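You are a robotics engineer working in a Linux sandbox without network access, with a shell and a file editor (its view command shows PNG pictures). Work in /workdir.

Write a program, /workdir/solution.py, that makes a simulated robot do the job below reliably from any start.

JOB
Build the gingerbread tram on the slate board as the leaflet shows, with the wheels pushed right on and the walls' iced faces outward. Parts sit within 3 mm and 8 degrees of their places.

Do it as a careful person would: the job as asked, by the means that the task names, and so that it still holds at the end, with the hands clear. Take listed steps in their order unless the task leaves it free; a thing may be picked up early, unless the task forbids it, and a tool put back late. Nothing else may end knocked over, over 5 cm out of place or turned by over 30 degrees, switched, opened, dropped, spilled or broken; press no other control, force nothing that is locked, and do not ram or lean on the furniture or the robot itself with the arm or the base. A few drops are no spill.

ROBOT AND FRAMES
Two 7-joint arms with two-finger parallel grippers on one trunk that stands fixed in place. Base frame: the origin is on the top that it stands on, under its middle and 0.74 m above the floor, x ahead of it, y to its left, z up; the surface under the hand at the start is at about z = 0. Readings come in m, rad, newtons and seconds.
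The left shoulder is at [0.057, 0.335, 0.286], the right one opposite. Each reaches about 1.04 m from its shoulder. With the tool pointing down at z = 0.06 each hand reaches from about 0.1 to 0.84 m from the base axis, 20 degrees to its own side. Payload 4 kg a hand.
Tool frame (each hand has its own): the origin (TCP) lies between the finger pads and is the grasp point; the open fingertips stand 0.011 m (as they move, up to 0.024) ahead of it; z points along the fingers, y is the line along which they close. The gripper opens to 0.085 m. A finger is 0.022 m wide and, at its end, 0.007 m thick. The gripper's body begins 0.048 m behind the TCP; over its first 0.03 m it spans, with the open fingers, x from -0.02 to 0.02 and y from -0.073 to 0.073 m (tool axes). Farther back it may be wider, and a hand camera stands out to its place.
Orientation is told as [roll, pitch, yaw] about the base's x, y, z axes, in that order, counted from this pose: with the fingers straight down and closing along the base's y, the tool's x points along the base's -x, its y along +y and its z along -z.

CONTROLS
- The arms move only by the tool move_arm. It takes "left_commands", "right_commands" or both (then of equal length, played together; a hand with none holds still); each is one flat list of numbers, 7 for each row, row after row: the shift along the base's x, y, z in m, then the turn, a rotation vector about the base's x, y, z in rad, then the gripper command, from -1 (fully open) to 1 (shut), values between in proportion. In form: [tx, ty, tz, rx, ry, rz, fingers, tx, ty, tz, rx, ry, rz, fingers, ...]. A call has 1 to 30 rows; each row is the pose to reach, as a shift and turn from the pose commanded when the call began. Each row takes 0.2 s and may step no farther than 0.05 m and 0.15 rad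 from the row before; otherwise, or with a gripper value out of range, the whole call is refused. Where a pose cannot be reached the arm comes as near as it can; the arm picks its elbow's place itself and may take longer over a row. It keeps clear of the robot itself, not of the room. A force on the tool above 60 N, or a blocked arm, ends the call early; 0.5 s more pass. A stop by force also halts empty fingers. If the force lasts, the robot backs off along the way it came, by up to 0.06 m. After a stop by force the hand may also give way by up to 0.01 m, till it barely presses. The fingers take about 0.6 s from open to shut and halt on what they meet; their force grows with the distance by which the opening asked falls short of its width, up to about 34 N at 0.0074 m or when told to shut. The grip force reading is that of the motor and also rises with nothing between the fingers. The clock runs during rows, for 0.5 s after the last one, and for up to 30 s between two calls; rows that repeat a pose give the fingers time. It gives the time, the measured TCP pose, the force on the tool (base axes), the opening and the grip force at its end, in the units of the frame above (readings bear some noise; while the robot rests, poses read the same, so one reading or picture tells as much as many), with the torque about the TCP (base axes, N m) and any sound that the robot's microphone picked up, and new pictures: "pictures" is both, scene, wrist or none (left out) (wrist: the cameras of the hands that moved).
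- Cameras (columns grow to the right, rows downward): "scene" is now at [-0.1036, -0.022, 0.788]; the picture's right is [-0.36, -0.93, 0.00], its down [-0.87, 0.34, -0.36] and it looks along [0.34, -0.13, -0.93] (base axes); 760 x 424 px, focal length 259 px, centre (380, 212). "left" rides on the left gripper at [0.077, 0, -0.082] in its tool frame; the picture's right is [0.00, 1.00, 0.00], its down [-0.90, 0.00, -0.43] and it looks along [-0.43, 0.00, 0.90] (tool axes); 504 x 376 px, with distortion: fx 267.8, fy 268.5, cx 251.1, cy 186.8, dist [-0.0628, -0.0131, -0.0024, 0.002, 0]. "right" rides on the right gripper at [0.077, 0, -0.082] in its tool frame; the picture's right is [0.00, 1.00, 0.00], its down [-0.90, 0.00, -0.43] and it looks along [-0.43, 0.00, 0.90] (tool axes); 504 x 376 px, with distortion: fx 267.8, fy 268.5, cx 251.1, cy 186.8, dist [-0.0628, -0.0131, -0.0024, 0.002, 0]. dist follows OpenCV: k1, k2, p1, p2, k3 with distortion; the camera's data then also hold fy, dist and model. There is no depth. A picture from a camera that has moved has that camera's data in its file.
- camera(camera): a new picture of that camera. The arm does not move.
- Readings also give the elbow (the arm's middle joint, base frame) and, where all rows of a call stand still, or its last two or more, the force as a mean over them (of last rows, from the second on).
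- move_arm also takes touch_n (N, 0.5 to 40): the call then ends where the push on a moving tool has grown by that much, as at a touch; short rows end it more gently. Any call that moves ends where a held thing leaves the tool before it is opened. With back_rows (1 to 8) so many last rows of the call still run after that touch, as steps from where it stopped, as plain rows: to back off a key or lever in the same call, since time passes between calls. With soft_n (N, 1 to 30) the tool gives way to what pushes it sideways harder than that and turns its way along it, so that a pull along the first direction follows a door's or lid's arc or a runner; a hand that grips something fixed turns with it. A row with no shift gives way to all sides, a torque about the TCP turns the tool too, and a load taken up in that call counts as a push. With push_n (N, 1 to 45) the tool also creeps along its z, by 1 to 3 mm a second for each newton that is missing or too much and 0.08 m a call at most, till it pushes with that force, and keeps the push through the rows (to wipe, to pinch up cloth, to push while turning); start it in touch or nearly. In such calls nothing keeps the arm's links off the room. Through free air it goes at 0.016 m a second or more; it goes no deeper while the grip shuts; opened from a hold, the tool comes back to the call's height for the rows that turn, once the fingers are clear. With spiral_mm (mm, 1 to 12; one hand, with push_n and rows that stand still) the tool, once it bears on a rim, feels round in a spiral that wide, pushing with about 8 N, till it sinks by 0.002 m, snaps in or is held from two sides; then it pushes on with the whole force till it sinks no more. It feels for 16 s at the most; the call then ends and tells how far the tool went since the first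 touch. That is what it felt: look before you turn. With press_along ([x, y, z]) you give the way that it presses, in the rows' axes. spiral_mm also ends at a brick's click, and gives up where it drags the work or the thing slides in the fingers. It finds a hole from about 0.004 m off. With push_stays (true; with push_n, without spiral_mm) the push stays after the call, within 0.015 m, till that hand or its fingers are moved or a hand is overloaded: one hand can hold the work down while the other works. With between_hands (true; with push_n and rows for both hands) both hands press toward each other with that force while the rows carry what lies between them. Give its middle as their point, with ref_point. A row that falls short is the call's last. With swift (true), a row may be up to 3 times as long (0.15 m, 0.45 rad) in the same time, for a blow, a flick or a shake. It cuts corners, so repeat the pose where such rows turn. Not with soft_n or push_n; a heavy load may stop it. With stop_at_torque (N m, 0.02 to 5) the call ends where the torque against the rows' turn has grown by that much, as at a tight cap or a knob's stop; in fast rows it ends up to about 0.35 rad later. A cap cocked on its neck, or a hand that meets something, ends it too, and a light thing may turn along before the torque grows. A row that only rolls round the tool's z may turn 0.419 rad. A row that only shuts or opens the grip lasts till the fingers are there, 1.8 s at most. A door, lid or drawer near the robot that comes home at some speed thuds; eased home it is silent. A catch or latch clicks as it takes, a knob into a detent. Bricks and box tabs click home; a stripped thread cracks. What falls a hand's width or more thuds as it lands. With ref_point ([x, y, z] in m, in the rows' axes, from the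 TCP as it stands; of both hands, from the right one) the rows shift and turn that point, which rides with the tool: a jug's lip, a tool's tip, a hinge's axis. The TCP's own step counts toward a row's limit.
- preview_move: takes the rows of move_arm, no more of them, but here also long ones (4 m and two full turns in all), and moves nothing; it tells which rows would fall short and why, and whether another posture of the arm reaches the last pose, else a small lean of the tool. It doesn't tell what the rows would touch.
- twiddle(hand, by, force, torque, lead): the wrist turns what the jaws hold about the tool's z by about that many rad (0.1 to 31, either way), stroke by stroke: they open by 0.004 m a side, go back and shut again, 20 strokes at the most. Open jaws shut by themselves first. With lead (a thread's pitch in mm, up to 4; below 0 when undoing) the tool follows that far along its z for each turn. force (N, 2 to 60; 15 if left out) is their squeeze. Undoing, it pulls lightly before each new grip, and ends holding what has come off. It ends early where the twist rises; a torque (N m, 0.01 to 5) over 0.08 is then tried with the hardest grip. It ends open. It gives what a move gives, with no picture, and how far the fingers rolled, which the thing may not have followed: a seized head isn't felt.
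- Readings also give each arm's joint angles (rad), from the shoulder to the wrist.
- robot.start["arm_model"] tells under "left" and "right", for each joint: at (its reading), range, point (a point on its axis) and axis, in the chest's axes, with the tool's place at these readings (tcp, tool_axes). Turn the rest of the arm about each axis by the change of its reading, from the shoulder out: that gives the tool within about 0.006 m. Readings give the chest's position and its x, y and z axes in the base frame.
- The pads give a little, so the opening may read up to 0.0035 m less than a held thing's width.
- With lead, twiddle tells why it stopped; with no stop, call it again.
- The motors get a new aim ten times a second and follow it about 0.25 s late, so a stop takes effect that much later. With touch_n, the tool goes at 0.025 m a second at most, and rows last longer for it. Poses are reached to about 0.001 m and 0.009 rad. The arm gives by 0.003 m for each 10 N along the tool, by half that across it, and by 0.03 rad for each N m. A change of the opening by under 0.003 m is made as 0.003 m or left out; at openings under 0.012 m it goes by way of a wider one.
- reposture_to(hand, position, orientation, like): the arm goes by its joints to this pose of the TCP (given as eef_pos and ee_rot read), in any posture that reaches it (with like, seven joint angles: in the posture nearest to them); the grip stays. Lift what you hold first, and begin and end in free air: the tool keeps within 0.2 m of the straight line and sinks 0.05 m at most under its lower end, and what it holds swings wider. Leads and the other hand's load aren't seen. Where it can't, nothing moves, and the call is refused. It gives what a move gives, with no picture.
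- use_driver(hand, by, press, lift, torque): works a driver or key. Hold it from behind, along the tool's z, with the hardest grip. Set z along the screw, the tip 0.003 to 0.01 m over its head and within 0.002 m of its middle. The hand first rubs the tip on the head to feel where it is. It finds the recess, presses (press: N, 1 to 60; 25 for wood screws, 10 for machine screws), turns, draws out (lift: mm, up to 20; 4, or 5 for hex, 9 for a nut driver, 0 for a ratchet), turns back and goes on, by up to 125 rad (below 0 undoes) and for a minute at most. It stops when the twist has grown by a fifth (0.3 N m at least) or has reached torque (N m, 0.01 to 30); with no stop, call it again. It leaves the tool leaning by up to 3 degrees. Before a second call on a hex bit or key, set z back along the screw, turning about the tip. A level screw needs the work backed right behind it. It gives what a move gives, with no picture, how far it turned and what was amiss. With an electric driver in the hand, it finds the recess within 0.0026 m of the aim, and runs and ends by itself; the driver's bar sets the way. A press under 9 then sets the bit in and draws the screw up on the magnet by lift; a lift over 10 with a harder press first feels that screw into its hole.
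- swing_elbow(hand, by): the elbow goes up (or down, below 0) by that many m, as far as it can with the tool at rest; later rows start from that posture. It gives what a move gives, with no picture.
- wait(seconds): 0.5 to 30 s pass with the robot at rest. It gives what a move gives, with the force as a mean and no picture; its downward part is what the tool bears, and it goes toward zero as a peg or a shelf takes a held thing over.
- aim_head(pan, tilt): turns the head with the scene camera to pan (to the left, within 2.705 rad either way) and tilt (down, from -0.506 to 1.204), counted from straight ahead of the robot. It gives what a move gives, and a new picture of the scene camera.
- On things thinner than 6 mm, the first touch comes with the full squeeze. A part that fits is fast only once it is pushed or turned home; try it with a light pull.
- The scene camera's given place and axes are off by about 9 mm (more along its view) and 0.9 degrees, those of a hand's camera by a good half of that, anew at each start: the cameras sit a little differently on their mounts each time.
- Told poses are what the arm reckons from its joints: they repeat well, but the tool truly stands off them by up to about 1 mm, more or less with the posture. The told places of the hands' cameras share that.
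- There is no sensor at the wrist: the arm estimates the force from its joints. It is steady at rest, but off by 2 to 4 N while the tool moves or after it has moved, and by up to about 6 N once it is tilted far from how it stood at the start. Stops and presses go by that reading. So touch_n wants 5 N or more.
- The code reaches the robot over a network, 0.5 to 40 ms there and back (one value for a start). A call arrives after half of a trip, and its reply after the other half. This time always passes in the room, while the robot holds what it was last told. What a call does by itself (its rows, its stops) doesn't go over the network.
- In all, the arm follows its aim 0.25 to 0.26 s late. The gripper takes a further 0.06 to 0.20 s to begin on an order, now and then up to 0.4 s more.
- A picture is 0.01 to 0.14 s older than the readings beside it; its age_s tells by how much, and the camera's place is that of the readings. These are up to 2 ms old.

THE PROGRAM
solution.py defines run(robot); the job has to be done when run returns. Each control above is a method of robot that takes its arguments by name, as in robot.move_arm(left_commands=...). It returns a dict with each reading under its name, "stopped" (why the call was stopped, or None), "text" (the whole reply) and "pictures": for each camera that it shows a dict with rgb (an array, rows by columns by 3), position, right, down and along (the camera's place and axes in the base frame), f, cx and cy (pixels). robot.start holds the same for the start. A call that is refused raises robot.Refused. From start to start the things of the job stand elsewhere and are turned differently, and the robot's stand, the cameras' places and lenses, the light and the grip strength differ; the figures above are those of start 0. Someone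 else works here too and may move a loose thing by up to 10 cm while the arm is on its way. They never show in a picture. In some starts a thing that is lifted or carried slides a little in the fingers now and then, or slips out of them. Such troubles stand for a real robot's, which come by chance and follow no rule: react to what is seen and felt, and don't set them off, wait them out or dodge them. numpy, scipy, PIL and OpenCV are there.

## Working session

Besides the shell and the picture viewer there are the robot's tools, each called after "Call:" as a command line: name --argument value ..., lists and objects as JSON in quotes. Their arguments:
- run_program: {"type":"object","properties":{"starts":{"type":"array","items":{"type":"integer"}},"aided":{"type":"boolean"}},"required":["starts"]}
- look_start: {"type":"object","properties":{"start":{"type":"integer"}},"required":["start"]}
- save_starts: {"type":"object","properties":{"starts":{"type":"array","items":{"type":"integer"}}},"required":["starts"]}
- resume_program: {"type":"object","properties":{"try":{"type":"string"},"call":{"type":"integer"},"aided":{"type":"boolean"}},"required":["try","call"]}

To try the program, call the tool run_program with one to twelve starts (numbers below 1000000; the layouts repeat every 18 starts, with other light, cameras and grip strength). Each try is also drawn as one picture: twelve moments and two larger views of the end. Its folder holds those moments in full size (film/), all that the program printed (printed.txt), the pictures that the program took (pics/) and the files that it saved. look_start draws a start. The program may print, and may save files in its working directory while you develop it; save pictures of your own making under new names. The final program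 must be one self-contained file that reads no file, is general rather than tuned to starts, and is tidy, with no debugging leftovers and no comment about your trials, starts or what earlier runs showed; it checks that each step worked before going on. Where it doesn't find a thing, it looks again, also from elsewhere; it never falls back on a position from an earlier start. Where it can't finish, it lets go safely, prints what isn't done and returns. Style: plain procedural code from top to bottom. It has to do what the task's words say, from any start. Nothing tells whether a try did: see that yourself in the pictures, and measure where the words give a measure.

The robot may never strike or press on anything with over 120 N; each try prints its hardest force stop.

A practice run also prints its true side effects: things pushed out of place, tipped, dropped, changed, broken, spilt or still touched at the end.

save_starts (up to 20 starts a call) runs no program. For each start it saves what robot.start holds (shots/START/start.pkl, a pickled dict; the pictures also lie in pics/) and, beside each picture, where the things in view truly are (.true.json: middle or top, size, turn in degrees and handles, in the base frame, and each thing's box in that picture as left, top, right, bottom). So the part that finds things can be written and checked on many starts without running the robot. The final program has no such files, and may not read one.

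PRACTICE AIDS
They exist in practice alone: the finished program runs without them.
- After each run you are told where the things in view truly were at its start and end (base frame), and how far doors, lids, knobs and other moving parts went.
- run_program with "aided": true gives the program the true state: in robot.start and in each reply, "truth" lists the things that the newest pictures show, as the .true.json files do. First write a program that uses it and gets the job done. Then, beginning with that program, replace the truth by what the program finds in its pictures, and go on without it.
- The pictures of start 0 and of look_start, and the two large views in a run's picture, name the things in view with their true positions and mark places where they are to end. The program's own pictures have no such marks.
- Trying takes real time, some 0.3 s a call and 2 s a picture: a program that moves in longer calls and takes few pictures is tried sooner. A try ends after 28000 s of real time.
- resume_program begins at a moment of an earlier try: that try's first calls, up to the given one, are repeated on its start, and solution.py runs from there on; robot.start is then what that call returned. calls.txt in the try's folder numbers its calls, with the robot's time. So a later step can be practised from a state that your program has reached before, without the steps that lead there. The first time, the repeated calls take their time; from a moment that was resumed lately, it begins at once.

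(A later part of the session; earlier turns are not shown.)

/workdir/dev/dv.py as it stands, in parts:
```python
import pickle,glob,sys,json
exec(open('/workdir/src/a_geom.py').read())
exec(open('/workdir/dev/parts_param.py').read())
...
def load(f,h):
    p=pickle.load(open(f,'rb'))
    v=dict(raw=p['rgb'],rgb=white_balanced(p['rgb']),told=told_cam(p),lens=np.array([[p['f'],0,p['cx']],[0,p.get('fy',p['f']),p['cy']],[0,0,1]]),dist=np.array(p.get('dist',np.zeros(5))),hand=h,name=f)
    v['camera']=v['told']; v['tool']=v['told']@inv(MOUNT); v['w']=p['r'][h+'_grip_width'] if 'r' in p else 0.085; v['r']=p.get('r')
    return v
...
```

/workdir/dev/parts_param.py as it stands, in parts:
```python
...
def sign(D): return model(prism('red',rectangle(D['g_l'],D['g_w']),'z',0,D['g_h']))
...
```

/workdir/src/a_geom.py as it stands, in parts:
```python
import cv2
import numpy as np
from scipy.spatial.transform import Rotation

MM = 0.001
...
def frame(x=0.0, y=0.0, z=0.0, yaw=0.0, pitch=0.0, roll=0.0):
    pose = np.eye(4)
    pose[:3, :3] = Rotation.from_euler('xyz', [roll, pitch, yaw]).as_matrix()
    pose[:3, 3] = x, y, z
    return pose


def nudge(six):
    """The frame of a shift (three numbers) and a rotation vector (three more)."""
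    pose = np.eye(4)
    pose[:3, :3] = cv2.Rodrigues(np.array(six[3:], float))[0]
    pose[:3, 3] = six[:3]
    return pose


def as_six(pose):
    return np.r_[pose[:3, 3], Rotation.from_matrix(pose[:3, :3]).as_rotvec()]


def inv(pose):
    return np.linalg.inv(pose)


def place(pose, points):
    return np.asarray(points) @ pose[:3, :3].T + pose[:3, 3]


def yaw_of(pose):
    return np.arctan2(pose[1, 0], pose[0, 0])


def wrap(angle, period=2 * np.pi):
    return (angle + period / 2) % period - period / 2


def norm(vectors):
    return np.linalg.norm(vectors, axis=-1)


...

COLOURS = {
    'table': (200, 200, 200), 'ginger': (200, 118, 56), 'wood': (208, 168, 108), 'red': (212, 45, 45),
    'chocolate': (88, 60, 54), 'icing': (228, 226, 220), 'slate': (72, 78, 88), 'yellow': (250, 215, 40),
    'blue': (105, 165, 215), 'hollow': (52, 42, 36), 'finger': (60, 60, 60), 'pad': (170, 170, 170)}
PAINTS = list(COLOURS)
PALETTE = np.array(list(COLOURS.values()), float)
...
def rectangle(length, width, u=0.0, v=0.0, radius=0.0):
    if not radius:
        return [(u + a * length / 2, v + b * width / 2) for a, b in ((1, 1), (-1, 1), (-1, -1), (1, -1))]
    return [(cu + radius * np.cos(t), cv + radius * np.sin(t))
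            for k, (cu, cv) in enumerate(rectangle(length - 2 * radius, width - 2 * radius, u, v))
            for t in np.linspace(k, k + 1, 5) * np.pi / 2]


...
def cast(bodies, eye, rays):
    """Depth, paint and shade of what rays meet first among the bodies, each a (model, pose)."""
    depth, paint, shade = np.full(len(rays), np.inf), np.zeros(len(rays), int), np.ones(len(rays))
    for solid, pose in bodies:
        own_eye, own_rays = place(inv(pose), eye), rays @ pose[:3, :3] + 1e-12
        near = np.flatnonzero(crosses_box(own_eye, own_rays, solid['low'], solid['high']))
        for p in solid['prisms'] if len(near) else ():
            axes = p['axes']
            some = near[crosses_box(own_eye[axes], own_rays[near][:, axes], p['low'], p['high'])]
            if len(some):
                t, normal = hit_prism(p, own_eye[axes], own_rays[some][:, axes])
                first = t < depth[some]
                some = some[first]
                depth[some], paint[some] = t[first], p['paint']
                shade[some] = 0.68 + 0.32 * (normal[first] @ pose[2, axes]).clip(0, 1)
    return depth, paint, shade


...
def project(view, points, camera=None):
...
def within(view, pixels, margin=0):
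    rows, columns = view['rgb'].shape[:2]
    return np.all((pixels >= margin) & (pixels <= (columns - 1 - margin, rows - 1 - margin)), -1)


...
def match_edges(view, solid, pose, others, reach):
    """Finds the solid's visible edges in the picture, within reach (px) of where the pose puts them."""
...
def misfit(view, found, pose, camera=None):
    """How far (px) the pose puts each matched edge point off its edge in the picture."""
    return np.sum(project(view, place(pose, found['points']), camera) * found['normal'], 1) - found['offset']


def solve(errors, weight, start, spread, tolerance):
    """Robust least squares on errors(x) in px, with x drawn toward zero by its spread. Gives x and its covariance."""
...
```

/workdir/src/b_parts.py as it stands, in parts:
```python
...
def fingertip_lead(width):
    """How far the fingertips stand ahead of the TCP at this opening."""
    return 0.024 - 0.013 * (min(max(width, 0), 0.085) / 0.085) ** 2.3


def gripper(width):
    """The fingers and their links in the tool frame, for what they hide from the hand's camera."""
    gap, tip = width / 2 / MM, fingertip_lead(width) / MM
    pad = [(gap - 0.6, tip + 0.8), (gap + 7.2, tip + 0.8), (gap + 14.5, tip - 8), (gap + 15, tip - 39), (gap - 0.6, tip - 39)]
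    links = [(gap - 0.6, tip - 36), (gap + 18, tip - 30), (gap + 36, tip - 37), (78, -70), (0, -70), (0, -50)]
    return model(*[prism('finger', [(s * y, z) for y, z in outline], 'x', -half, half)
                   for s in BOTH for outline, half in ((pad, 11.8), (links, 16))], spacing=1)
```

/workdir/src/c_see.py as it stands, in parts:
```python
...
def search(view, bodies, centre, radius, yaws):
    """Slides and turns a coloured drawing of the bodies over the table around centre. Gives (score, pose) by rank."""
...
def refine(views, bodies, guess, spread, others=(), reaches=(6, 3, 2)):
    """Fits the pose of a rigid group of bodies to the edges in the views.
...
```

```bash
cd /workdir; cat > src/d_move.py <<'E'


# ---------------------------------------------------------------- the arms

HANDS = ('left', 'right')
SIDE = {'left': 1, 'right': -1}
UP = np.array([0.0, 0.0, 1.0])
TRAVEL_HEIGHT = 0.27
FULLY_OPEN = 0.085
NOW = {}
OPENING = {hand: FULLY_OPEN for hand in HANDS}
MOUNT = {camera: np.eye(4) for camera in (*HANDS, 'scene')}


class Trouble(Exception):
    """A step has not worked."""


def call(control, **arguments):
    NOW.update(getattr(NOW['robot'], control)(**arguments))
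    return NOW['stopped']


def tool(hand):
    roll, pitch, yaw = NOW[hand + '_ee_rot']
    return frame(*NOW[hand + '_eef_pos'], yaw, pitch, roll) @ DOWN


def shifted(pose, shift):
    return frame(*shift) @ pose


def way_between(start, goal):
    """Shift and rotation vector from one pose to another, in the base's axes."""
    return np.r_[goal[:3, 3] - start[:3, 3], Rotation.from_matrix(goal[:3, :3] @ start[:3, :3].T).as_rotvec()]


def arm_at(hand, joints):
    """The places of the joints and the pose of the tool at these joint angles."""
    arm = NOW['arm_model'][hand]
    pose, points = frame(*NOW['chest position']), []
    for angle, rest, point, axis in zip(joints, arm['at'], arm['point'], arm['axis']):
        turn = nudge([0, 0, 0, *np.multiply(axis, angle - rest)])
        turn[:3, 3] = point - turn[:3, :3] @ point
        points.append(place(pose, point))
        pose = pose @ turn
    end = frame(*arm['tcp'])
    end[:3, :3] = np.transpose(arm['tool_axes'])
    return np.array(points), pose @ end


def posture(hand, goal):
    """Joint angles for a tool pose, elbow up and away from the joints' ends, and how awkward they are (over 1: no use)."""
    arm = NOW['arm_model'][hand]
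    limits = np.transpose(arm['range']) + np.outer(BOTH, [0.2, 0.1, 0.2, 0.07, 0.2, 0.1, 0.25])
    x, y = goal[:2, 3] - 0.3 * goal[:2, 2] - arm['point'][0][:2]
    bearing = SIDE[hand] * np.arctan2(y, x)
    seed = [-bearing, 0.6, 0, 1.6, 0, 0.9, wrap(np.pi + bearing - SIDE[hand] * yaw_of(goal @ DOWN))]

    def faults(joints):
        return np.r_[way_between(arm_at(hand, joints)[1], goal) * ([400] * 3 + [150] * 3), 0.4 * joints[[2, 4]]]

    best = least_squares(faults, np.clip(seed, limits[0] + 0.01, limits[1] - 0.01), bounds=limits, max_nfev=25, ftol=1e-3)
    points = arm_at(hand, best.x)[0]
    links = np.vstack([np.linspace(points[3], points[5], 12), np.linspace(points[5], goal[:3, 3] - 0.08 * goal[:3, 2], 8)])
    return best.x, norm(best.fun) + max(0, 0.13 - norm(links[:, :2] + np.outer(links[:, 2], [0.08, 0])).min()) * 40


def move(hand, goal, step=0.04, **options):
    """Goes straight to a tool pose. The rows count from the measured pose, so a second call takes up what is left."""
    way = way_between(tool(hand), goal)
    count = int(min(max(norm(way[:3]) / step, norm(way[3:]) / 0.14), 28)) + 1
    fingers = 1 - 2 * OPENING[hand] / FULLY_OPEN
    rows = [float(value) for k in range(1, count + 2) for value in (*way * min(k / count, 1), fingers)]
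    return call('move_arm', **{hand + '_commands': rows}, **options)


def go(hand, goal, within=2 * MM):
    """A move through free air that has to arrive."""
    for _ in range(4):
        stopped = move(hand, goal)
        if stopped:
            raise Trouble(stopped)
        left = way_between(tool(hand), goal)
        if max(norm(left[:3]), 0.06 * norm(left[3:])) < within:
            return
    if max(norm(left[:3]), 0.06 * norm(left[3:])) > 2 * MM:
        raise Trouble('a pose is out of reach')


def set_fingers(hand, opening):
    OPENING[hand] = min(opening, FULLY_OPEN)
    move(hand, tool(hand))
    return NOW[hand + '_grip_width']


def raised(pose, height):
    return shifted(pose, UP * max(height - pose[2, 3], 0))


def swing(hand, goal):
    """Goes up, and by the joints over to above the goal."""
    if tool(hand)[2, 3] < TRAVEL_HEIGHT - 0.02:
        go(hand, raised(tool(hand), TRAVEL_HEIGHT), 0.02)
    above = raised(goal, TRAVEL_HEIGHT)
    try:
        stopped = call('reposture_to', hand=hand, position=above[:3, 3].tolist(), like=posture(hand, goal)[0].tolist(),
                       orientation=Rotation.from_matrix((above @ DOWN)[:3, :3]).as_euler('xyz').tolist())
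    except NOW['robot'].Refused as refusal:
        raise Trouble(str(refusal))
    if stopped:
        raise Trouble(stopped)


def park(hand):
    spot = frame(0.25, SIDE[hand] * 0.6, 0.36, -SIDE[hand] * 1.2) @ DOWN
    if norm(tool(hand)[:3, 3] - spot[:3, 3]) > 0.03:
        swing(hand, spot)


def travel(hand, goal):
    park(HANDS[hand == 'left'])
    swing(hand, goal)
    go(hand, goal)
E
cat > src/e_world.py <<'E'


# ---------------------------------------------------------------- where things are

SOLID = {name: solid for name, (solid, _) in STANDING.items()}
SOLID.update({name: solid for _, held in STANDING.values() for name, (solid, _) in held.items()})
POSE = {}
CARRIER = {}
ON_TABLE = [15 * MM, 15 * MM, 1 * MM, 0.004, 0.004, 0.15]
SEATED = [1 * MM, 1 * MM, 0.5 * MM, 0.02, 0.02, 0.02]


def look(hand):
    """A picture from the hand's camera, in which the fingers and what they hold are known to be in the way."""
    call('camera', camera=hand)
    view = make_view(NOW['pictures'][hand], MOUNT[hand])
    view['tool'] = tool(hand)
    view['fingers'] = gripper(NOW[hand + '_grip_width']), view['tool']
    view['hidden'] = [view['fingers']] + [(SOLID[name], view['tool'] @ POSE[name]) for name in load_of(hand)]
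    return view


def load_of(carrier):
    return [name for name in CARRIER if CARRIER[name] == carrier]


def group(name):
    """The thing that stands on the table with this one in it, followed by all that it carries."""
    root = CARRIER.get(name, name)
    return [root] + load_of(root)


def as_rigid(names):
    return [(SOLID[name], inv(POSE[names[0]]) @ POSE[name]) for name in names]


def all_but(names):
    return [(SOLID[name], POSE[name]) for name in POSE if name not in names and CARRIER.get(name) not in HANDS]


def put(names, pose):
    """Notes that the first of these things is at this pose, and the others with it."""
    change = pose @ inv(POSE[names[0]])
    POSE.update({name: change @ POSE[name] for name in names})


def fit(views, names, spread, reaches=(4, 2, 2), guess=None):
    return refine(views, as_rigid(names), POSE[names[0]] if guess is None else guess, spread, all_but(names), reaches)


def levelled(pose):
    return frame(*pose[:2, 3], 0, yaw_of(pose))


def spot(view, name, radius):
    """Finds a thing on the table near where it was. Gives its best fit, or None."""
    names = group(name)
    last = POSE[names[0]]
    best = fit([view], names, ON_TABLE, (8, 4, 2, 2), levelled(last))
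    if best['share'] < 0.7:
        yaws = yaw_of(last) + np.radians(np.arange(-180, 180, 10))
        for _, pose in search(view, as_rigid(names), last[:2, 3], radius, yaws)[:4]:
            other = fit([view], names, ON_TABLE, (10, 6, 3, 2), pose)
            best = max(best, other, key=lambda result: result['share'] * (result['count'] > 15))
    return best if best['share'] > 0.5 and best['count'] > 15 else None


def looking_at(point, yaw, height, lean=0.4):
    """The upright tool pose whose camera is at this height and sees the point at this angle from straight down."""
    return frame(*point[:2], 0, yaw) @ frame(0.077 - height * np.tan(lean), 0, height - 0.082) @ DOWN


def calibrate(hand):
    """Learns how the hand's camera sits on its mount from pictures of the board, taken from several sides."""
    views, edges = [], []
    for turn, height, lean in ((0, 0.36, 0.25), (1.4, 0.26, 0.4), (2.8, 0.26, 0.25), (-1.4, 0.26, 0.4)):
        goal = looking_at(POSE['board'][:3, 3], -SIDE[hand] * (1.5 - turn), height, lean)
        travel(hand, goal)
        view = look(hand)
        found = spot(view, 'board', 0.12)
        if found is None:
            raise Trouble('the board is not where it was seen')
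        found = fit([view], ['board'], [5 * MM] * 3 + [0.03] * 3, guess=found['pose'])
        views.append(view)
        edges.append(match_edges(view, BOARD, found['pose'], view['hidden'], 2))
        put(group('board'), levelled(found['pose']))

    def errors(x):
        return np.concatenate([misfit(view, found, POSE['board'] @ nudge(x[6:]), view['told'] @ nudge(x[:6]))
                               for view, found in zip(views, edges)])

    x, spread = np.zeros(12), np.array([6 * MM] * 3 + [0.012] * 3 + [20 * MM, 20 * MM, 0.02 * MM, 0.001, 0.001, 0.1])
    for tolerance in (20, 1.5):
        x, _ = solve(errors, np.concatenate([found['weight'] for found in edges]), x, spread, tolerance)
    NOTE('calibrate', hand, x / MM, np.median(np.abs(errors(x))), len(errors(x)))
    if np.mean(np.abs(errors(x)) < 1.5) < 0.85:
        raise Trouble('the pictures of the board disagree')
    MOUNT[hand] = nudge(x[:6])
    put(group('board'), POSE['board'] @ nudge(x[6:]))
    return [dict(view, camera=view['told'] @ MOUNT[hand]) for view in views]
E
cat > src/f_build.py <<'E'


# ---------------------------------------------------------------- choosing a grip

# For each kind of part: how far it goes in from its first touch, and the ways to hold it, best first.
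# A way is the place of the fingertips (mm), the turn of the hand, and the part's width between the fingers.
KINDS = {
    'wheel': (15, [((0, 7, -5.5), -90, 28)]),
    'floor': (13, [((0, 0, 12), 90, 40), ((0, 0, 2), 0, 54), ((0, 0, 12), 0, 24)]),
    'end wall': (14, [((0, 0, 38), -90, 74), ((0, 0, 48), 0, 6), ((0, 0, 48), 180, 6)]),
    'side wall': (60, [((0, 0, 36), 0, 6), ((0, 0, 36), 180, 6)]),
    'roof': (16, [((0, 0, 8), 0, 30)]),
    'sign': (10, [((0, 0, 3), 90, 34), ((0, 0, 3), 0, 15)]),
    'pantograph': (13, [((0, 0, 12), 0, 6)])}

# The leaflet's steps: the part, its place on the board, and the parts that take it.
STEPS = [*[(f'wheel {k + 1}', at(x, y, 31.5, 0 if y > 0 else 180), ['board'])
           for k, (x, y) in enumerate(rectangle(64.4, 38.6))],
         ('floor', at(0, 0, 46), ['board']),
         ('end wall 1', at(70, 0, 56, -90), ['floor']), ('end wall 2', at(-70, 0, 56, 90), ['floor']),
         ('side wall 1', at(0, 23, 56), ['end wall 1', 'end wall 2']),
         ('side wall 2', at(0, -23, 56, 180), ['end wall 1', 'end wall 2']),
         ('roof', at(0, 0, 116), ['end wall 1', 'end wall 2']),
         ('sign 1', at(70, 0, 122, -90), ['end wall 1']), ('sign 2', at(-70, 0, 122, 90), ['end wall 2']),
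         ('pantograph', at(0, 0, 136), ['roof'])]
PLACE = {'board': np.eye(4), **{name: pose for name, pose, _ in STEPS}}
SUPPORTS = {name: supports for name, _, supports in STEPS}
HALF_TURN = at(yaw=180)


def kind(name):
    return name.rstrip(' 1234')


def clearance(pose, opening, bodies):
    """The least gap between the hand, taken as a heap of balls, and the bodies or the table."""
    gap, tip = opening / 2 / MM, fingertip_lead(opening) / MM
    balls = [(x, s * (gap + r), tip - back, r) for s in BOTH for back, r in ((4, 4), (12, 6), (22, 7), (32, 7))
             for x in (r - 11, 0, 11 - r)]
    balls += [(0, s * y, z, r) for s in BOTH for y, z, r in ((gap + 16, tip - 48, 16), (52, -66, 22), (18, -68, 20))]
    balls = np.array(balls + [(0, 0, -115, 48), (0, 0, -175, 48), (80, 0, -88, 25), (55, 0, -100, 22)]) * MM
    centres = place(pose, balls[:, :3])
    gaps = [centres[:, 2]]
    for solid, body_pose in bodies:
        own = place(inv(body_pose), centres)
        gaps += [norm(own[:, p['axes']] - own[:, p['axes']].clip(p['low'], p['high'])) for p in solid['prisms']]
    return np.min(gaps - balls[:, 3])


def above(pose, height, aside=0.0):
    return shifted(pose @ frame(y=aside), UP * height)


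def choose_grip(name, tried):
    """The best hand and hold that reach both the part and its place without touching anything else."""
    turns = [np.eye(4)] if 'wall' in name else [np.eye(4), HALF_TURN]
    goal = POSE['board'] @ PLACE[name]
    options = []
    for rank, (tips, yaw, width) in enumerate(KINDS[kind(name)][1]):
        opening = min((width + (10 if kind(name) == 'wheel' else 16)) * MM, FULLY_OPEN)
        for lean, hand, before, after in itertools.product((0, 15, -15, 30, -30), HANDS, turns, turns[:1 + (kind(name) != 'wheel')]):
            hold = at(*tips, yaw) @ at(z=6) @ at(pitch=lean) @ DOWN @ frame(z=6 * MM - fingertip_lead(width * MM))
            start, end = POSE[name] @ before @ hold, goal @ after @ hold
            cost = rank * 0.5 + abs(lean) / 20 + 0.5 * abs(start[1, 3] - SIDE[hand] * 0.3)
            cost += sum(10 * max(place(pose, [0.1, 0, -0.08])[0] - 0.45, 0) for pose in (start, end))
            cost += 0.2 * (kind(name) == 'sign' and after is not HALF_TURN)
            key = hand, rank, lean, before is HALF_TURN, after is HALF_TURN
            options.append((cost + tried.count(key), key, hold, before, after, width * MM, opening))
    best = None
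    for cost, key, hold, before, after, width, opening in sorted(options, key=lambda option: option[0]):
        if best and cost > best['cost']:
            break
        start, end = POSE[name] @ before @ hold, goal @ after @ hold
        gap = min(clearance(start, opening, all_but([name])), clearance(end, width, all_but([name])))
        if gap > 0:
            cost += max(0, 0.004 - gap) * 50
            for pose in (start, end, raised(start, TRAVEL_HEIGHT), raised(end, TRAVEL_HEIGHT)):
                cost += posture(key[0], pose)[1] if cost < 20 else 0
            if not best or cost < best['cost']:
                best = {'cost': cost, 'key': key, 'hand': key[0], 'hold': hold, 'before': before, 'after': after,
                        'width': width, 'opening': opening, 'gap': gap}
    if not best or best['cost'] > 6:
        raise Trouble(f'no way to take hold of the {name}')
    NOTE('grip', name, best['key'], best['cost'], best['gap'])
    return best


# ---------------------------------------------------------------- building

def pick(name, grip):
    hand, hold = grip['hand'], grip['before'] @ grip['hold']
    OPENING[hand] = grip['opening']
    aside = 0.06 * np.sign((POSE[name] @ hold)[:3, 1] @ POSE[name][:3, 1] + 0.5)
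    travel(hand, above(POSE[name] @ hold, 0.09, aside))
    views = [look(hand)]
    found = spot(views[0], name, 0.13)
    if found is None:
        raise Trouble(f'the {name} is not where it was seen')
    NOTE('spot', name, as_six(inv(POSE[group(name)[0]]) @ found['pose']) / MM, found['share'], found['count'])
    put(group(name), found['pose'])
    back = frame(z=-(SOLID[name]['high'][2] - place(hold, [0, 0, fingertip_lead(grip['opening'])])[2] + 0.008))
    go(hand, POSE[name] @ hold @ back)
    views.append(look(hand))
    put(group(name), fit(views, group(name), ON_TABLE)['pose'])
    found = fit(views, [name], SEATED)
    NOTE('part', name, as_six(inv(POSE[name]) @ found['pose']) / MM, found['share'], found['count'], found['doubt'] / MM)
    POSE[name] = found['pose']
    SHOW(name + ' pick', views)
    go(hand, POSE[name] @ hold @ back)
    stopped = move(hand, POSE[name] @ hold, step=0.005, touch_n=10)
    if stopped:
        raise Trouble(stopped)
    width = set_fingers(hand, 0)
    NOTE('width', width, NOW[hand + '_ft_force'], way_between(tool(hand), POSE[name] @ hold) / MM)
    if abs(width + 2 * MM - grip['width']) > 3 * MM:
        raise Trouble(f'the fingers have missed the {name}')
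    POSE[name] = inv(tool(hand)) @ POSE[name] @ grip['before'] @ grip['after']
    CARRIER[name] = hand
    stopped = move(hand, above(tool(hand), 0.025), step=0.004)
    if stopped:
        raise Trouble(stopped)


def measure_held(name, hand, view):
    guess = view['tool'] @ POSE[name]
    found = refine([dict(view, hidden=[view['fingers']])], [(SOLID[name], np.eye(4))], guess,
                   [1.5 * MM] * 3 + [0.02] * 3, all_but([name]), (6, 3, 2))
    NOTE('held', name, as_six(inv(guess) @ found['pose']) / MM, found['share'], found['count'], found['doubt'] / MM)
    return inv(view['tool']) @ found['pose']


def measure_place(name, views):
    tram = group('board')
    found = fit(views, tram, [3 * MM] * 2 + [1 * MM, 0.004, 0.004, 0.02])
    NOTE('tram', as_six(inv(POSE['board']) @ found['pose']) / MM, found['share'], found['count'])
    put(tram, found['pose'])
    supports = SUPPORTS[name]
    found = fit(views, supports, [0.5 * MM] * 3 + [0.004, 0.004, 0.008], (2, 2))
    NOTE('supports', as_six(inv(POSE[supports[0]]) @ found['pose']) / MM, found['share'], found['count'])
    return found['pose'] @ inv(PLACE[supports[0]]) @ PLACE[name]


def insert(name, hand):
    depth = KINDS[kind(name)][0] * MM
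    out = POSE['board'][:3, :3] @ PLACE[name][:3, 1 if kind(name) == 'wheel' else 2]
    ready = shifted(POSE['board'] @ PLACE[name] @ inv(POSE[name]), out * (depth + 4 * MM))
    views = []
    for aside in (0.06, -0.06):
        (go if views else travel)(hand, above(ready, 0.05, aside))
        views.append(look(hand))
        if len(views) == 1:
            found = spot(views[0], 'board', 0.13)
            if found is None:
                raise Trouble('the board is not where it was seen')
            put(group('board'), found['pose'])
        held = measure_held(name, hand, views[-1])
    home = measure_place(name, views) @ inv(held)
    go(hand, above(shifted(home, out * (depth + 4 * MM)), 0.03))
    go(hand, shifted(home, out * (depth + 4 * MM)))
    views.append(look(hand))
    held = measure_held(name, hand, views[-1])
    POSE[name] = held
    home = measure_place(name, views) @ inv(held)
    SHOW(name + ' place', views)
    go(hand, shifted(home, out * (depth + 2 * MM)), 0.15 * MM)
    NOTE('ready', way_between(tool(hand), shifted(home, out * (depth + 2 * MM))) / MM, NOW[hand + '_ft_force'])
    for travel_to in (depth - 4 * MM, -4 * MM):
        stopped = move(hand, shifted(home, out * travel_to), step=0.001, touch_n=10)
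        NOTE('pushed', way_between(home, tool(hand)) / MM, 'short', (tool(hand) - home)[:3, 3] @ out / MM, NOW[hand + '_ft_force'], stopped)
    set_fingers(hand, NOW[hand + '_grip_width'] + 0.012)
    POSE[name], CARRIER[name] = POSE['board'] @ PLACE[name], 'board'
    go(hand, above(tool(hand), 0.06), 0.02)
    views = [look(hand)]
    put(group('board'), fit(views, [n for n in group('board') if n != name], ON_TABLE)['pose'])
    found = fit(views, [name], [2 * MM] * 3 + [0.05] * 3, (6, 3, 2))
    NOTE('check', name, as_six(inv(POSE[name]) @ found['pose']) / MM, found['share'], found['count'], found['doubt'] / MM)
    SHOW(name + ' check', views)


def run(robot):
    NOW.update(robot.start, robot=robot)
    survey()
    for hand in HANDS:
        calibrate(hand)
    for name, _, _ in STEPS:
        grip = choose_grip(name, [])
        pick(name, grip)
        insert(name, grip['hand'])
    for hand in HANDS:
        park(hand)
E
cat > dev/hooks.py <<'E'


# ---- dev hooks
import time, pickle
np.set_printoptions(precision=2, suppress=True, linewidth=200)
_T0 = time.time(); _N = [0]
def NOTE(*a):
    print('[%d %.0f/%.0f]' % (_N[0], NOW.get('clock', 0), time.time() - _T0), *[('%.3f' % x if isinstance(x, float) else x) for x in a], flush=True)
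_call = call
def call(control, **k):
    _N[0] += 1
    return _call(control, **k)
_mv = make_view
def make_view(picture, mount):
    v = _mv(picture, mount); v['raw'] = picture['rgb']; v['n'] = _N[0]
    return v
def overlay(v, bodies, sc=2):
    im = cv2.resize(v['raw'][:, :, ::-1].copy(), None, fx=sc, fy=sc, interpolation=cv2.INTER_CUBIC)
    eye = v['camera'][:3, 3]
    for solid, pose in bodies:
        pts = place(pose, solid['edges'][::2, 0]); px = project(v, pts); ok = within(v, px)
        if not ok.any(): continue
        pts, px = pts[ok], px[ok]
        d = cast([*bodies, *v['hidden'][:1]], eye, pts - eye)[0]
        for x, y in ((px + 0.5) * sc - 0.5)[(1 - d) * norm(pts - eye) < 0.0006]: im[int(round(y)), int(round(x))] = (255, 255, 0)
    return im[::-1, ::-1]
def SHOW(label, views):
    ims = [overlay(v, all_but([]) + [(SOLID[n], v['tool'] @ POSE[n]) for n in POSE if CARRIER.get(n) in HANDS and 'tool' in v]) for v in views]
    cv2.imwrite('s%03d_%s.jpg' % (_N[0], label.replace(' ', '_')), np.hstack(ims), [cv2.IMWRITE_JPEG_QUALITY, 92])
    names = {id(s): n for n, s in SOLID.items()}
    pickle.dump({'views': [{k: x for k, x in v.items() if k not in ('rgb', 'shares', 'hidden', 'fingers')} for v in views], 'POSE': dict(POSE), 'CARRIER': dict(CARRIER), 'MOUNT': dict(MOUNT),
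                 'NOW': {k: x for k, x in NOW.items() if k not in ('robot', 'pictures')}}, open('s%03d_%s.pkl' % (_N[0], label.replace(' ', '_')), 'wb'))
E
cat > dev/aided_survey.py <<'E'
def survey():
    for h in HANDS: park(h)
    T = list(NOW['robot'].start['truth'])
    call('aim_head', pan=0, tilt=1.2); T2 = list(NOW['truth'])
    for t in T2:
        if not any(u['name'] == t['name'] and norm(np.subtract(u['centre'], t['centre'])) < 0.01 for u in T): T.append(t)
    def g(n): return [t for t in T if t['name'] == n]
    for name, tn in (('board', 'slate board'), ('floor', 'gingerbread floor'), ('roof', 'gingerbread roof'), ('side wall holder', 'gingerbread side wall'), ('end wall holder', 'gingerbread end wall'), ('wheel holder', 'chocolate wheel'), ('pantograph holder', 'chocolate pantograph')):
        c = np.mean([t['centre'] for t in g(tn)], 0); yaw = np.radians(g(tn)[0]['yaw'])
        if 'wall' in name and np.sin(yaw) < 0: yaw += np.pi
        POSE[name] = frame(c[0], c[1], 0, yaw)
        for n, (_, own) in STANDING[name][1].items(): POSE[n] = POSE[name] @ own; CARRIER[n] = name
    for k, t in enumerate(g('marzipan sign')): POSE['sign %d' % (k + 1)] = frame(*t['centre'][:2], 0, np.radians(t['yaw']))
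E
cat > dev/build.sh <<'E'
#!/bin/bash
# dev/build.sh [extra files] : concatenates src + dev hooks into solution.py
cd /workdir; cat src/[a-z]_*.py dev/hooks.py "$@" > solution.py; python -m py_compile solution.py && wc -l solution.py
E
chmod +x dev/build.sh
sed -i 's/^import cv2$/import itertools\n\nimport cv2/; s/^from scipy.spatial.transform import Rotation/from scipy.optimize import least_squares\nfrom scipy.spatial.transform import Rotation/' src/a_geom.py
python - <<'E'
import re
s=open('/workdir/src/a_geom.py').read()
a=s.index("COLOURS = {"); b=s.index("PAINTS =")
s=s[:a]+"""COLOURS = {
    'table': (180, 180, 180), 'ginger': (162, 97, 52), 'wood': (183, 145, 97), 'red': (185, 50, 45),
    'chocolate': (80, 52, 38), 'icing': (225, 223, 216), 'slate': (64, 66, 70), 'yellow': (235, 175, 48),
    'blue': (118, 138, 168), 'hollow': (60, 48, 40), 'finger': (60, 60, 60)}
"""+s[b:]
s=s.replace("shade[some] = 0.68 + 0.32 *","shade[some] = 0.65 + 0.35 *")
open('/workdir/src/a_geom.py','w').write(s)
E
dev/build.sh dev/aided_survey.py
cat > tmp/t1.py <<'E'
import pickle,json,sys
exec(open('/workdir/solution.py').read())
class R: pass
for s in map(int,sys.argv[1:]):
    POSE.clear(); CARRIER.clear()
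    d=pickle.load(open(f'shots/{s}/start.pkl','rb')); r=R(); r.start=d; T=[]
    for c in ['scene','left','right']:
        for t in json.load(open(f'shots/{s}/pics/000_{c}.true.json'))['things']:
            if not any(u['name']==t['name'] and u['centre']==t['centre'] for u in T): T.append(t)
    d['truth']=T; NOW.update(d,robot=r); park=lambda h:0; call=lambda *a,**k:0
    try: survey()
    except Exception as e: print(s,'incomplete'); continue
    print('start',s)
    for name,_,_ in STEPS:
        if name not in POSE: continue
        try: g=choose_grip(name,[])
        except Trouble as e: print(e)
        POSE[name]=POSE['board']@PLACE[name]; CARRIER[name]='board'
E
python tmp/t1.py 0 7
```

```text
912 solution.py
start 0
[0 0/1] grip wheel 1 ('right', 0, 0, False, False) 1.004 0.001
[0 0/2] grip wheel 2 ('right', 0, 0, False, False) 0.907 0.001
[0 0/2] grip wheel 3 ('right', 0, 0, False, False) 0.728 0.001
[0 0/3] grip wheel 4 ('right', 0, 0, True, False) 0.588 0.001
[0 0/5] grip floor ('left', 0, 0, True, False) 0.528 0.002
[0 0/5] grip end wall 1 ('left', 0, 0, False, False) 0.463 0.012
[0 0/6] grip end wall 2 ('left', 0, 0, False, False) 0.357 0.040
[0 0/6] grip side wall 1 ('right', 0, 0, False, False) 0.324 0.017
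[0 0/6] grip side wall 2 ('right', 0, 0, False, False) 0.577 0.018
[0 0/7] grip roof ('right', 0, 0, False, True) 0.151 0.008
[0 0/8] grip sign 1 ('left', 1, 0, False, True) 0.673 0.002
[0 0/9] grip sign 2 ('left', 1, 0, True, True) 1.010 0.002
[0 0/10] grip pantograph ('left', 0, 0, False, False) 0.145 0.012
start 7
[0 0/11] grip wheel 1 ('right', 0, 0, True, False) 0.482 0.001
[0 0/11] grip wheel 2 ('right', 0, -15, True, False) 1.431 0.001
[0 0/12] grip wheel 3 ('right', 0, 0, True, False) 0.569 0.001
[0 0/13] grip wheel 4 ('right', 0, 0, True, False) 0.609 0.001
[0 0/18] grip floor ('left', 0, 15, True, True) 1.355 0.002
[0 0/18] grip end wall 1 ('left', 0, 0, False, False) 0.456 0.012
[0 0/19] grip end wall 2 ('right', 0, 0, False, False) 0.622 0.040
[0 0/19] grip side wall 1 ('right', 0, 0, False, False) 0.282 0.017
[0 0/20] grip side wall 2 ('right', 0, 0, False, False) 0.284 0.018
[0 0/23] grip roof ('right', 0, -15, True, True) 1.189 0.007
[0 0/24] grip sign 1 ('right', 1, 0, False, True) 0.808 0.002
[0 0/27] grip sign 2 ('right', 1, 0, True, True) 2.868 0.002
[0 0/28] grip pantograph ('left', 0, 0, False, False) 0.576 0.012
```

```bash
cd /workdir; python - <<'E'
s=open('/workdir/src/f_build.py').read()
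old=s[s.index("    gaps = [centres[:, 2]]"):s.index("def above")]
new='''    gaps = list(centres[:, 2] - balls[:, 3])
    for solid, body_pose in bodies:
        own = place(inv(body_pose), centres)
        near = norm(own - own.clip(solid['low'], solid['high'])) < balls[:, 3] + 0.01
        for p, (centre, radius) in itertools.product(solid['prisms'], zip(own[near], balls[near, 3])):
            u, v, w = centre[p['axes']]
            beside = min(cv2.pointPolygonTest(p['start'].astype(np.float32), (u, v), True), 0)
            gaps.append(np.hypot(beside, w - np.clip(w, p['low'][2], p['high'][2])) - radius)
    return min(gaps)


'''
s=s.replace(old,new)
open('/workdir/src/f_build.py','w').write(s)
E
dev/build.sh dev/aided_survey.py; python tmp/t1.py 0 15 | cut -d' ' -f3-
```

```text
916 solution.py

grip wheel 1 ('right', 0, 0, False, False) 1.004 0.001
grip wheel 2 ('right', 0, 0, False, False) 0.907 0.001
grip wheel 3 ('right', 0, 0, False, False) 0.728 0.001
grip wheel 4 ('right', 0, 0, True, False) 0.588 0.001
grip floor ('left', 0, 0, True, False) 0.528 0.002
grip end wall 1 ('left', 0, 0, False, False) 0.463 0.064
grip end wall 2 ('left', 0, 0, False, False) 0.357 0.064
grip side wall 1 ('right', 0, 0, False, False) 0.324 0.043
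grip side wall 2 ('right', 0, 0, False, False) 0.577 0.043
grip roof ('right', 0, 0, False, True) 0.151 0.008
grip sign 1 ('left', 0, 0, True, True) 0.151 0.003
grip sign 2 ('right', 0, 0, False, True) 0.454 0.003
grip pantograph ('left', 0, 0, False, False) 0.145 0.033

grip wheel 1 ('left', 0, 0, False, False) 0.829 0.001
grip wheel 2 ('left', 0, 0, False, False) 0.743 0.001
grip wheel 3 ('right', 0, 0, False, False) 0.549 0.001
grip wheel 4 ('right', 0, 0, False, False) 0.641 0.001
grip floor ('left', 0, 0, True, False) 0.314 0.002
grip end wall 1 ('left', 0, 0, False, False) 0.431 0.064
grip end wall 2 ('left', 0, 0, False, False) 0.110 0.064
grip side wall 1 ('right', 0, 0, False, False) 0.461 0.043
grip side wall 2 ('right', 0, 0, False, False) 0.359 0.043
grip roof ('right', 0, 0, True, True) 0.160 0.008
grip sign 1 ('right', 0, 0, False, True) 0.495 0.003
grip sign 2 ('right', 1, 0, False, True) 0.743 0.002
grip pantograph ('left', 0, 0, False, True) 0.635 0.033
```

Call:
run_program --starts '[0]' --aided true

```text
start 0: the program crashed; ended at 119 s after 42 calls; force stops 0; side effects: tram wheel broken; tram wheel is still touched; picture: runs/008_start0/film.png
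truly, at the start (base frame, m): slate board middle [0.375, -0.054, 0.03], turned -84.0 degrees; chocolate wheel middle [0.173, 0.218, 0.02], turned -123.0 degrees; chocolate wheel middle [0.215, 0.191, 0.02], turned -123.0 degrees; chocolate wheel middle [0.135, 0.16, 0.02], turned -123.0 degrees; chocolate wheel middle [0.177, 0.132, 0.02], turned -123.0 degrees; gingerbread floor middle [0.234, -0.25, 0.012], turned -170.0 degrees; gingerbread end wall middle [0.393, 0.294, 0.053], turned -87.0 degrees; gingerbread end wall middle [0.399, 0.174, 0.053], turned -87.0 degrees; gingerbread side wall middle [0.481, -0.315, 0.036], turned -107.0 degrees; gingerbread side wall middle [0.53, -0.33, 0.036], turned -107.0 degrees; gingerbread roof middle [0.384, -0.282, 0.01], turned -88.0 degrees; marzipan sign middle [0.468, 0.118, 0.009], turned 36.0 degrees; marzipan sign middle [0.231, -0.061, 0.009], turned -65.0 degrees; chocolate pantograph middle [0.316, 0.2, 0.033], turned -107.0 degrees; biscuit holder middle [0.396, 0.234, 0.011], turned -87.0 degrees; biscuit holder middle [0.316, 0.2, 0.01], turned -107.0 degrees
truly, at the end (base frame, m): slate board middle [0.375, -0.054, 0.03], turned -84.0 degrees; chocolate wheel middle [0.173, 0.218, 0.02], turned -123.0 degrees; chocolate wheel middle [0.215, 0.191, 0.02], turned -123.0 degrees; chocolate wheel middle [0.135, 0.16, 0.02], turned -123.0 degrees; chocolate wheel middle [0.177, 0.133, 0.02], turned -123.0 degrees; gingerbread floor middle [0.234, -0.25, 0.012], turned -170.0 degrees; gingerbread end wall middle [0.393, 0.294, 0.053], turned -87.0 degrees; gingerbread end wall middle [0.399, 0.174, 0.053], turned -87.0 degrees; gingerbread side wall middle [0.481, -0.315, 0.036], turned -107.0 degrees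; gingerbread side wall middle [0.53, -0.33, 0.036], turned -107.0 degrees; gingerbread roof middle [0.384, -0.282, 0.01], turned -88.0 degrees; marzipan sign middle [0.468, 0.118, 0.009], turned 36.0 degrees; marzipan sign middle [0.231, -0.061, 0.009], turned -65.0 degrees; chocolate pantograph middle [0.316, 0.2, 0.033], turned -107.0 degrees; biscuit holder middle [0.175, 0.175, 0.006], turned -123.0 degrees; biscuit holder middle [0.316, 0.2, 0.01], turned -107.0 degrees
[17 61/16] calibrate left [-2.03 -1.48 -5.2  -2.57  1.6  -2.95 -2.01  2.64  0.    0.88 -0.24  3.72] 0.142 3317
[33 106/29] calibrate right [ 1.17  1.28 10.45 -5.61 -3.81  3.02 -2.23 -6.77  0.    0.23  1.05 -4.28] 0.175 3595
[33 106/29] grip wheel 1 ('right', 0, 0, False, False) 1.168 0.001
[37 113/32] spot wheel 1 [-0.6  -0.63  1.14 -4.16  1.65 -6.56] 0.919 330
[39 115/32] part wheel 1 [ 0.06  0.21 -0.03 15.45  3.1  -0.54] 0.900 126 [ 0.06  0.17  0.24  8.85 18.2   7.88]
[42 119/34] width 0.022 [0.2, 0.0, 1.5] [-0.51 -0.07  0.18  1.99  5.12 -0.48]
Traceback (most recent call last):
  File "solution.py", line 868, in run
    pick(name, grip)
    ~~~~^^^^^^^^^^^^
  File "solution.py", line 797, in pick
    raise Trouble(f'the fingers have missed the {name}')
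<run_path>.Trouble: the fingers have missed the wheel 1
```

```bash
cd /workdir; ls runs/008_start0 runs/008_start0/film; tail -8 runs/008_start0/calls.txt | cut -c1-400; tail -30 runs/005_start15/calls.txt | cut -c1-200 | head -5; grep -ri "broken" runs/*/*.txt | head
```

```text
runs/008_start0:
calls.txt
film
film.png
pics
printed.txt
s039_wheel_1_pick.jpg
s039_wheel_1_pick.pkl
solution.py

runs/008_start0/film:
00_0s.png
01_10s.png
02_22s.png
03_28s.png
04_43s.png
05_60s.png
06_68s.png
07_88s.png
08_95s.png
09_105s.png
10_118s.png
11_119s.png
35 111.7 s reposture_to
36 113.2 s move_arm
37 113.2 s camera
38 114.7 s move_arm
39 114.7 s camera
40 115.8 s move_arm
41 117.7 s move_arm
42 119.2 s move_arm
56 115.6 s move_arm
57 117.3 s move_arm
58 118.9 s move_arm
59 121.6 s move_arm
60 125.1 s move_arm
```

View /workdir/runs/008_start0/film.png

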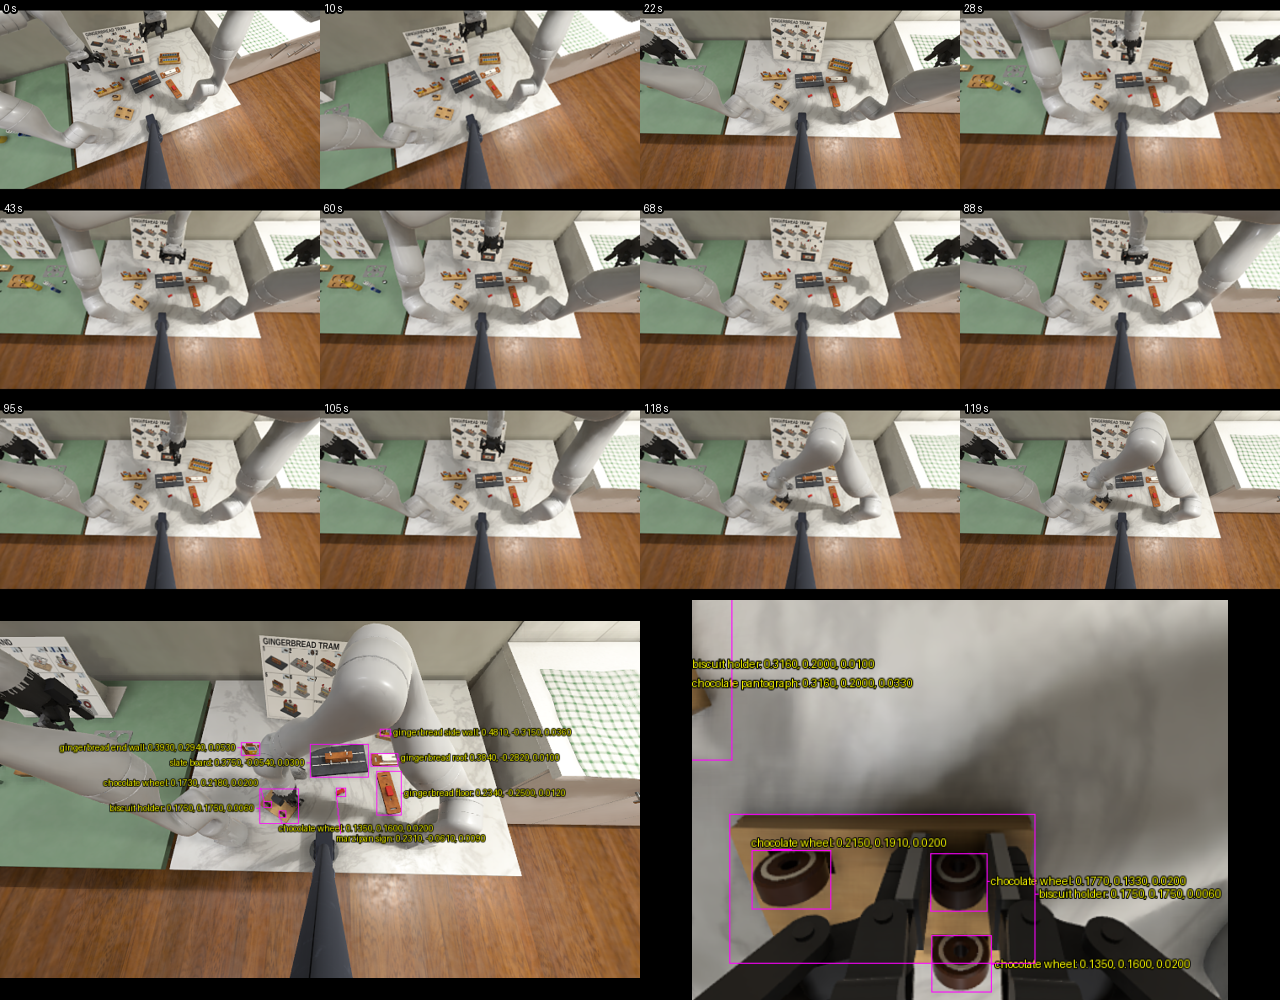

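```bash
cd /workdir; cat >> dev/hooks.py <<'E'
def restore(robot, f):
    d = pickle.load(open('/workdir/runs/' + f, 'rb'))
    NOW.update(d['NOW']); NOW.update(robot.start, robot=robot); POSE.update(d['POSE']); CARRIER.update(d['CARRIER']); MOUNT.update(d['MOUNT'])
    for h in HANDS: OPENING[h] = 0 if load_of(h) else NOW[h + '_grip_width']
    OPENING.update(d.get('OPENING', {}))
    return d
E
cat > tmp/x.py <<'E'
def run(robot):
    restore(robot,'008_start0/s039_wheel_1_pick.pkl')
    for w in (0.033,0.0295,0.0265,0.0265):
        set_fingers('right',w)
        NOTE(w*1000,NOW['right_grip_width']*1000,NOW['right_finger_force'],[t for t in NOW['truth'] if 'wheel' in t['name']][:1])
    print(NOW['text'])
    move('right',above(tool('right'),0.03),step=0.004)
    v=look('right'); SHOW('x',[v])
    NOTE(NOW['right_grip_width']*1000,NOW['right_finger_force'])
E
dev/build.sh tmp/x.py
```

```text
918 solution.py
```

Call:
resume_program --try "008_start0" --call 41 --aided true

```text
start 0: the program ran to its end; ended at 124 s after 6 calls; force stops 0; side effects: none; picture: runs/009_start0/film.png
truly, at the start (base frame, m): slate board middle [0.375, -0.054, 0.03], turned -84.0 degrees; chocolate wheel middle [0.173, 0.218, 0.02], turned -123.0 degrees; chocolate wheel middle [0.215, 0.191, 0.02], turned -123.0 degrees; chocolate wheel middle [0.135, 0.16, 0.02], turned -123.0 degrees; chocolate wheel middle [0.177, 0.132, 0.02], turned -123.0 degrees; gingerbread floor middle [0.234, -0.25, 0.012], turned -170.0 degrees; gingerbread end wall middle [0.393, 0.294, 0.053], turned -87.0 degrees; gingerbread end wall middle [0.399, 0.174, 0.053], turned -87.0 degrees; gingerbread side wall middle [0.481, -0.315, 0.036], turned -107.0 degrees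; gingerbread side wall middle [0.53, -0.33, 0.036], turned -107.0 degrees; gingerbread roof middle [0.384, -0.282, 0.01], turned -88.0 degrees; marzipan sign middle [0.468, 0.118, 0.009], turned 36.0 degrees; marzipan sign middle [0.231, -0.061, 0.009], turned -65.0 degrees; chocolate pantograph middle [0.316, 0.2, 0.033], turned -107.0 degrees; biscuit holder middle [0.396, 0.234, 0.011], turned -87.0 degrees; biscuit holder middle [0.316, 0.2, 0.01], turned -107.0 degrees
truly, at the end (base frame, m): slate board middle [0.375, -0.054, 0.03], turned -84.0 degrees; chocolate wheel middle [0.173, 0.218, 0.02], turned -123.0 degrees; chocolate wheel middle [0.215, 0.191, 0.02], turned -123.0 degrees; chocolate wheel middle [0.135, 0.16, 0.02], turned -123.0 degrees; chocolate wheel middle [0.177, 0.133, 0.02], turned -124.0 degrees; gingerbread floor middle [0.234, -0.25, 0.012], turned -170.0 degrees; gingerbread end wall middle [0.393, 0.294, 0.053], turned -87.0 degrees; gingerbread end wall middle [0.399, 0.174, 0.053], turned -87.0 degrees; gingerbread side wall middle [0.481, -0.315, 0.036], turned -107.0 degrees; gingerbread side wall middle [0.53, -0.33, 0.036], turned -107.0 degrees; gingerbread roof middle [0.384, -0.282, 0.01], turned -88.0 degrees; marzipan sign middle [0.468, 0.118, 0.009], turned 36.0 degrees; marzipan sign middle [0.231, -0.061, 0.009], turned -65.0 degrees; chocolate pantograph middle [0.316, 0.2, 0.033], turned -107.0 degrees; biscuit holder middle [0.175, 0.175, 0.006], turned -123.0 degrees; biscuit holder middle [0.316, 0.2, 0.01], turned -107.0 degrees
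[1 119/28] 33.000 32.900 0.100 [{'name': 'chocolate wheel', 'centre': [0.173, 0.218, 0.02], 'size': [0.028, 0.028, 0.011], 'yaw': -123.0, 'tilt': 90, 'foot_top_z': [0.002, 0.037]}]
[2 120/28] 29.500 30.100 0.000 [{'name': 'chocolate wheel', 'centre': [0.173, 0.218, 0.02], 'size': [0.028, 0.028, 0.011], 'yaw': -123.0, 'tilt': 90, 'foot_top_z': [0.002, 0.037]}]
[3 121/28] 26.500 27.300 0.100 [{'name': 'chocolate wheel', 'centre': [0.173, 0.218, 0.02], 'size': [0.028, 0.028, 0.011], 'yaw': -123.0, 'tilt': 90, 'foot_top_z': [0.002, 0.037]}]
[4 122/28] 26.500 27.300 0.100 [{'name': 'chocolate wheel', 'centre': [0.173, 0.218, 0.02], 'size': [0.028, 0.028, 0.011], 'yaw': -123.0, 'tilt': 90, 'foot_top_z': [0.002, 0.037]}]
clock: 121.9
left_eef_pos: [0.25, 0.6005, 0.3602]
left_ee_rot: [-0.004, -0.001, -1.201]
left_ft_force: [0.3, 1.6, 1.0]
left_mean force: [0.27, 1.62, 1.05]
left_moment: [-0.18, 0.08, 0.01]
left_grip_width: 0.0851
left_finger_force: 0.1
left_joint angles: [-0.812, 0.044, 0.159, 1.644, -0.007, 1.459, -0.97]
left_elbow: [0.0691, 0.348, 0.7059]
right_eef_pos: [0.183, 0.1289, 0.0378]
right_ee_rot: [-0.004, 0.01, 2.56]
right_ft_force: [0.5, -0.5, 0.8]
right_mean force: [0.52, -0.61, 0.59]
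right_moment: [0.07, -0.07, 0.14]
right_grip_width: 0.0273
right_finger_force: 0.1
right_joint angles: [1.318, 0.74, 0.007, 1.747, 0.012, 0.654, -1.904]
right_elbow: [0.136, -0.0571, 0.5969]
right joints allow a turn about the tool's z of: [1.745, -5.934]
chest position: [-0.0, -0.0001, 0.2858]
chest axes: [[1.0, 0.0, 0.0], [0.0, 1.0, 0.0], [0.0, 0.0, 1.0]]
head pan, tilt: [0.002, 1.201]
[6 124/30] 27.300 0.000
```

```bash
cd /workdir; cat > tmp/x.py <<'E'
def run(robot):
    restore(robot,'008_start0/s039_wheel_1_pick.pkl')
    for w in (0.026,0.025,0.024,0.023,0.022,0.020,0.018,0.015):
        set_fingers('right',0.034)
        set_fingers('right',w)
        NOTE(w*1000,NOW['right_grip_width']*1000,NOW['right_finger_force'],[l for l in NOW['text'].split('\n') if not l.startswith(('left','right','chest','head','clock'))], [t for t in NOW['truth'] if 'wheel' in t['name']][-1:])
E
dev/build.sh tmp/x.py
```

```text
915 solution.py
```

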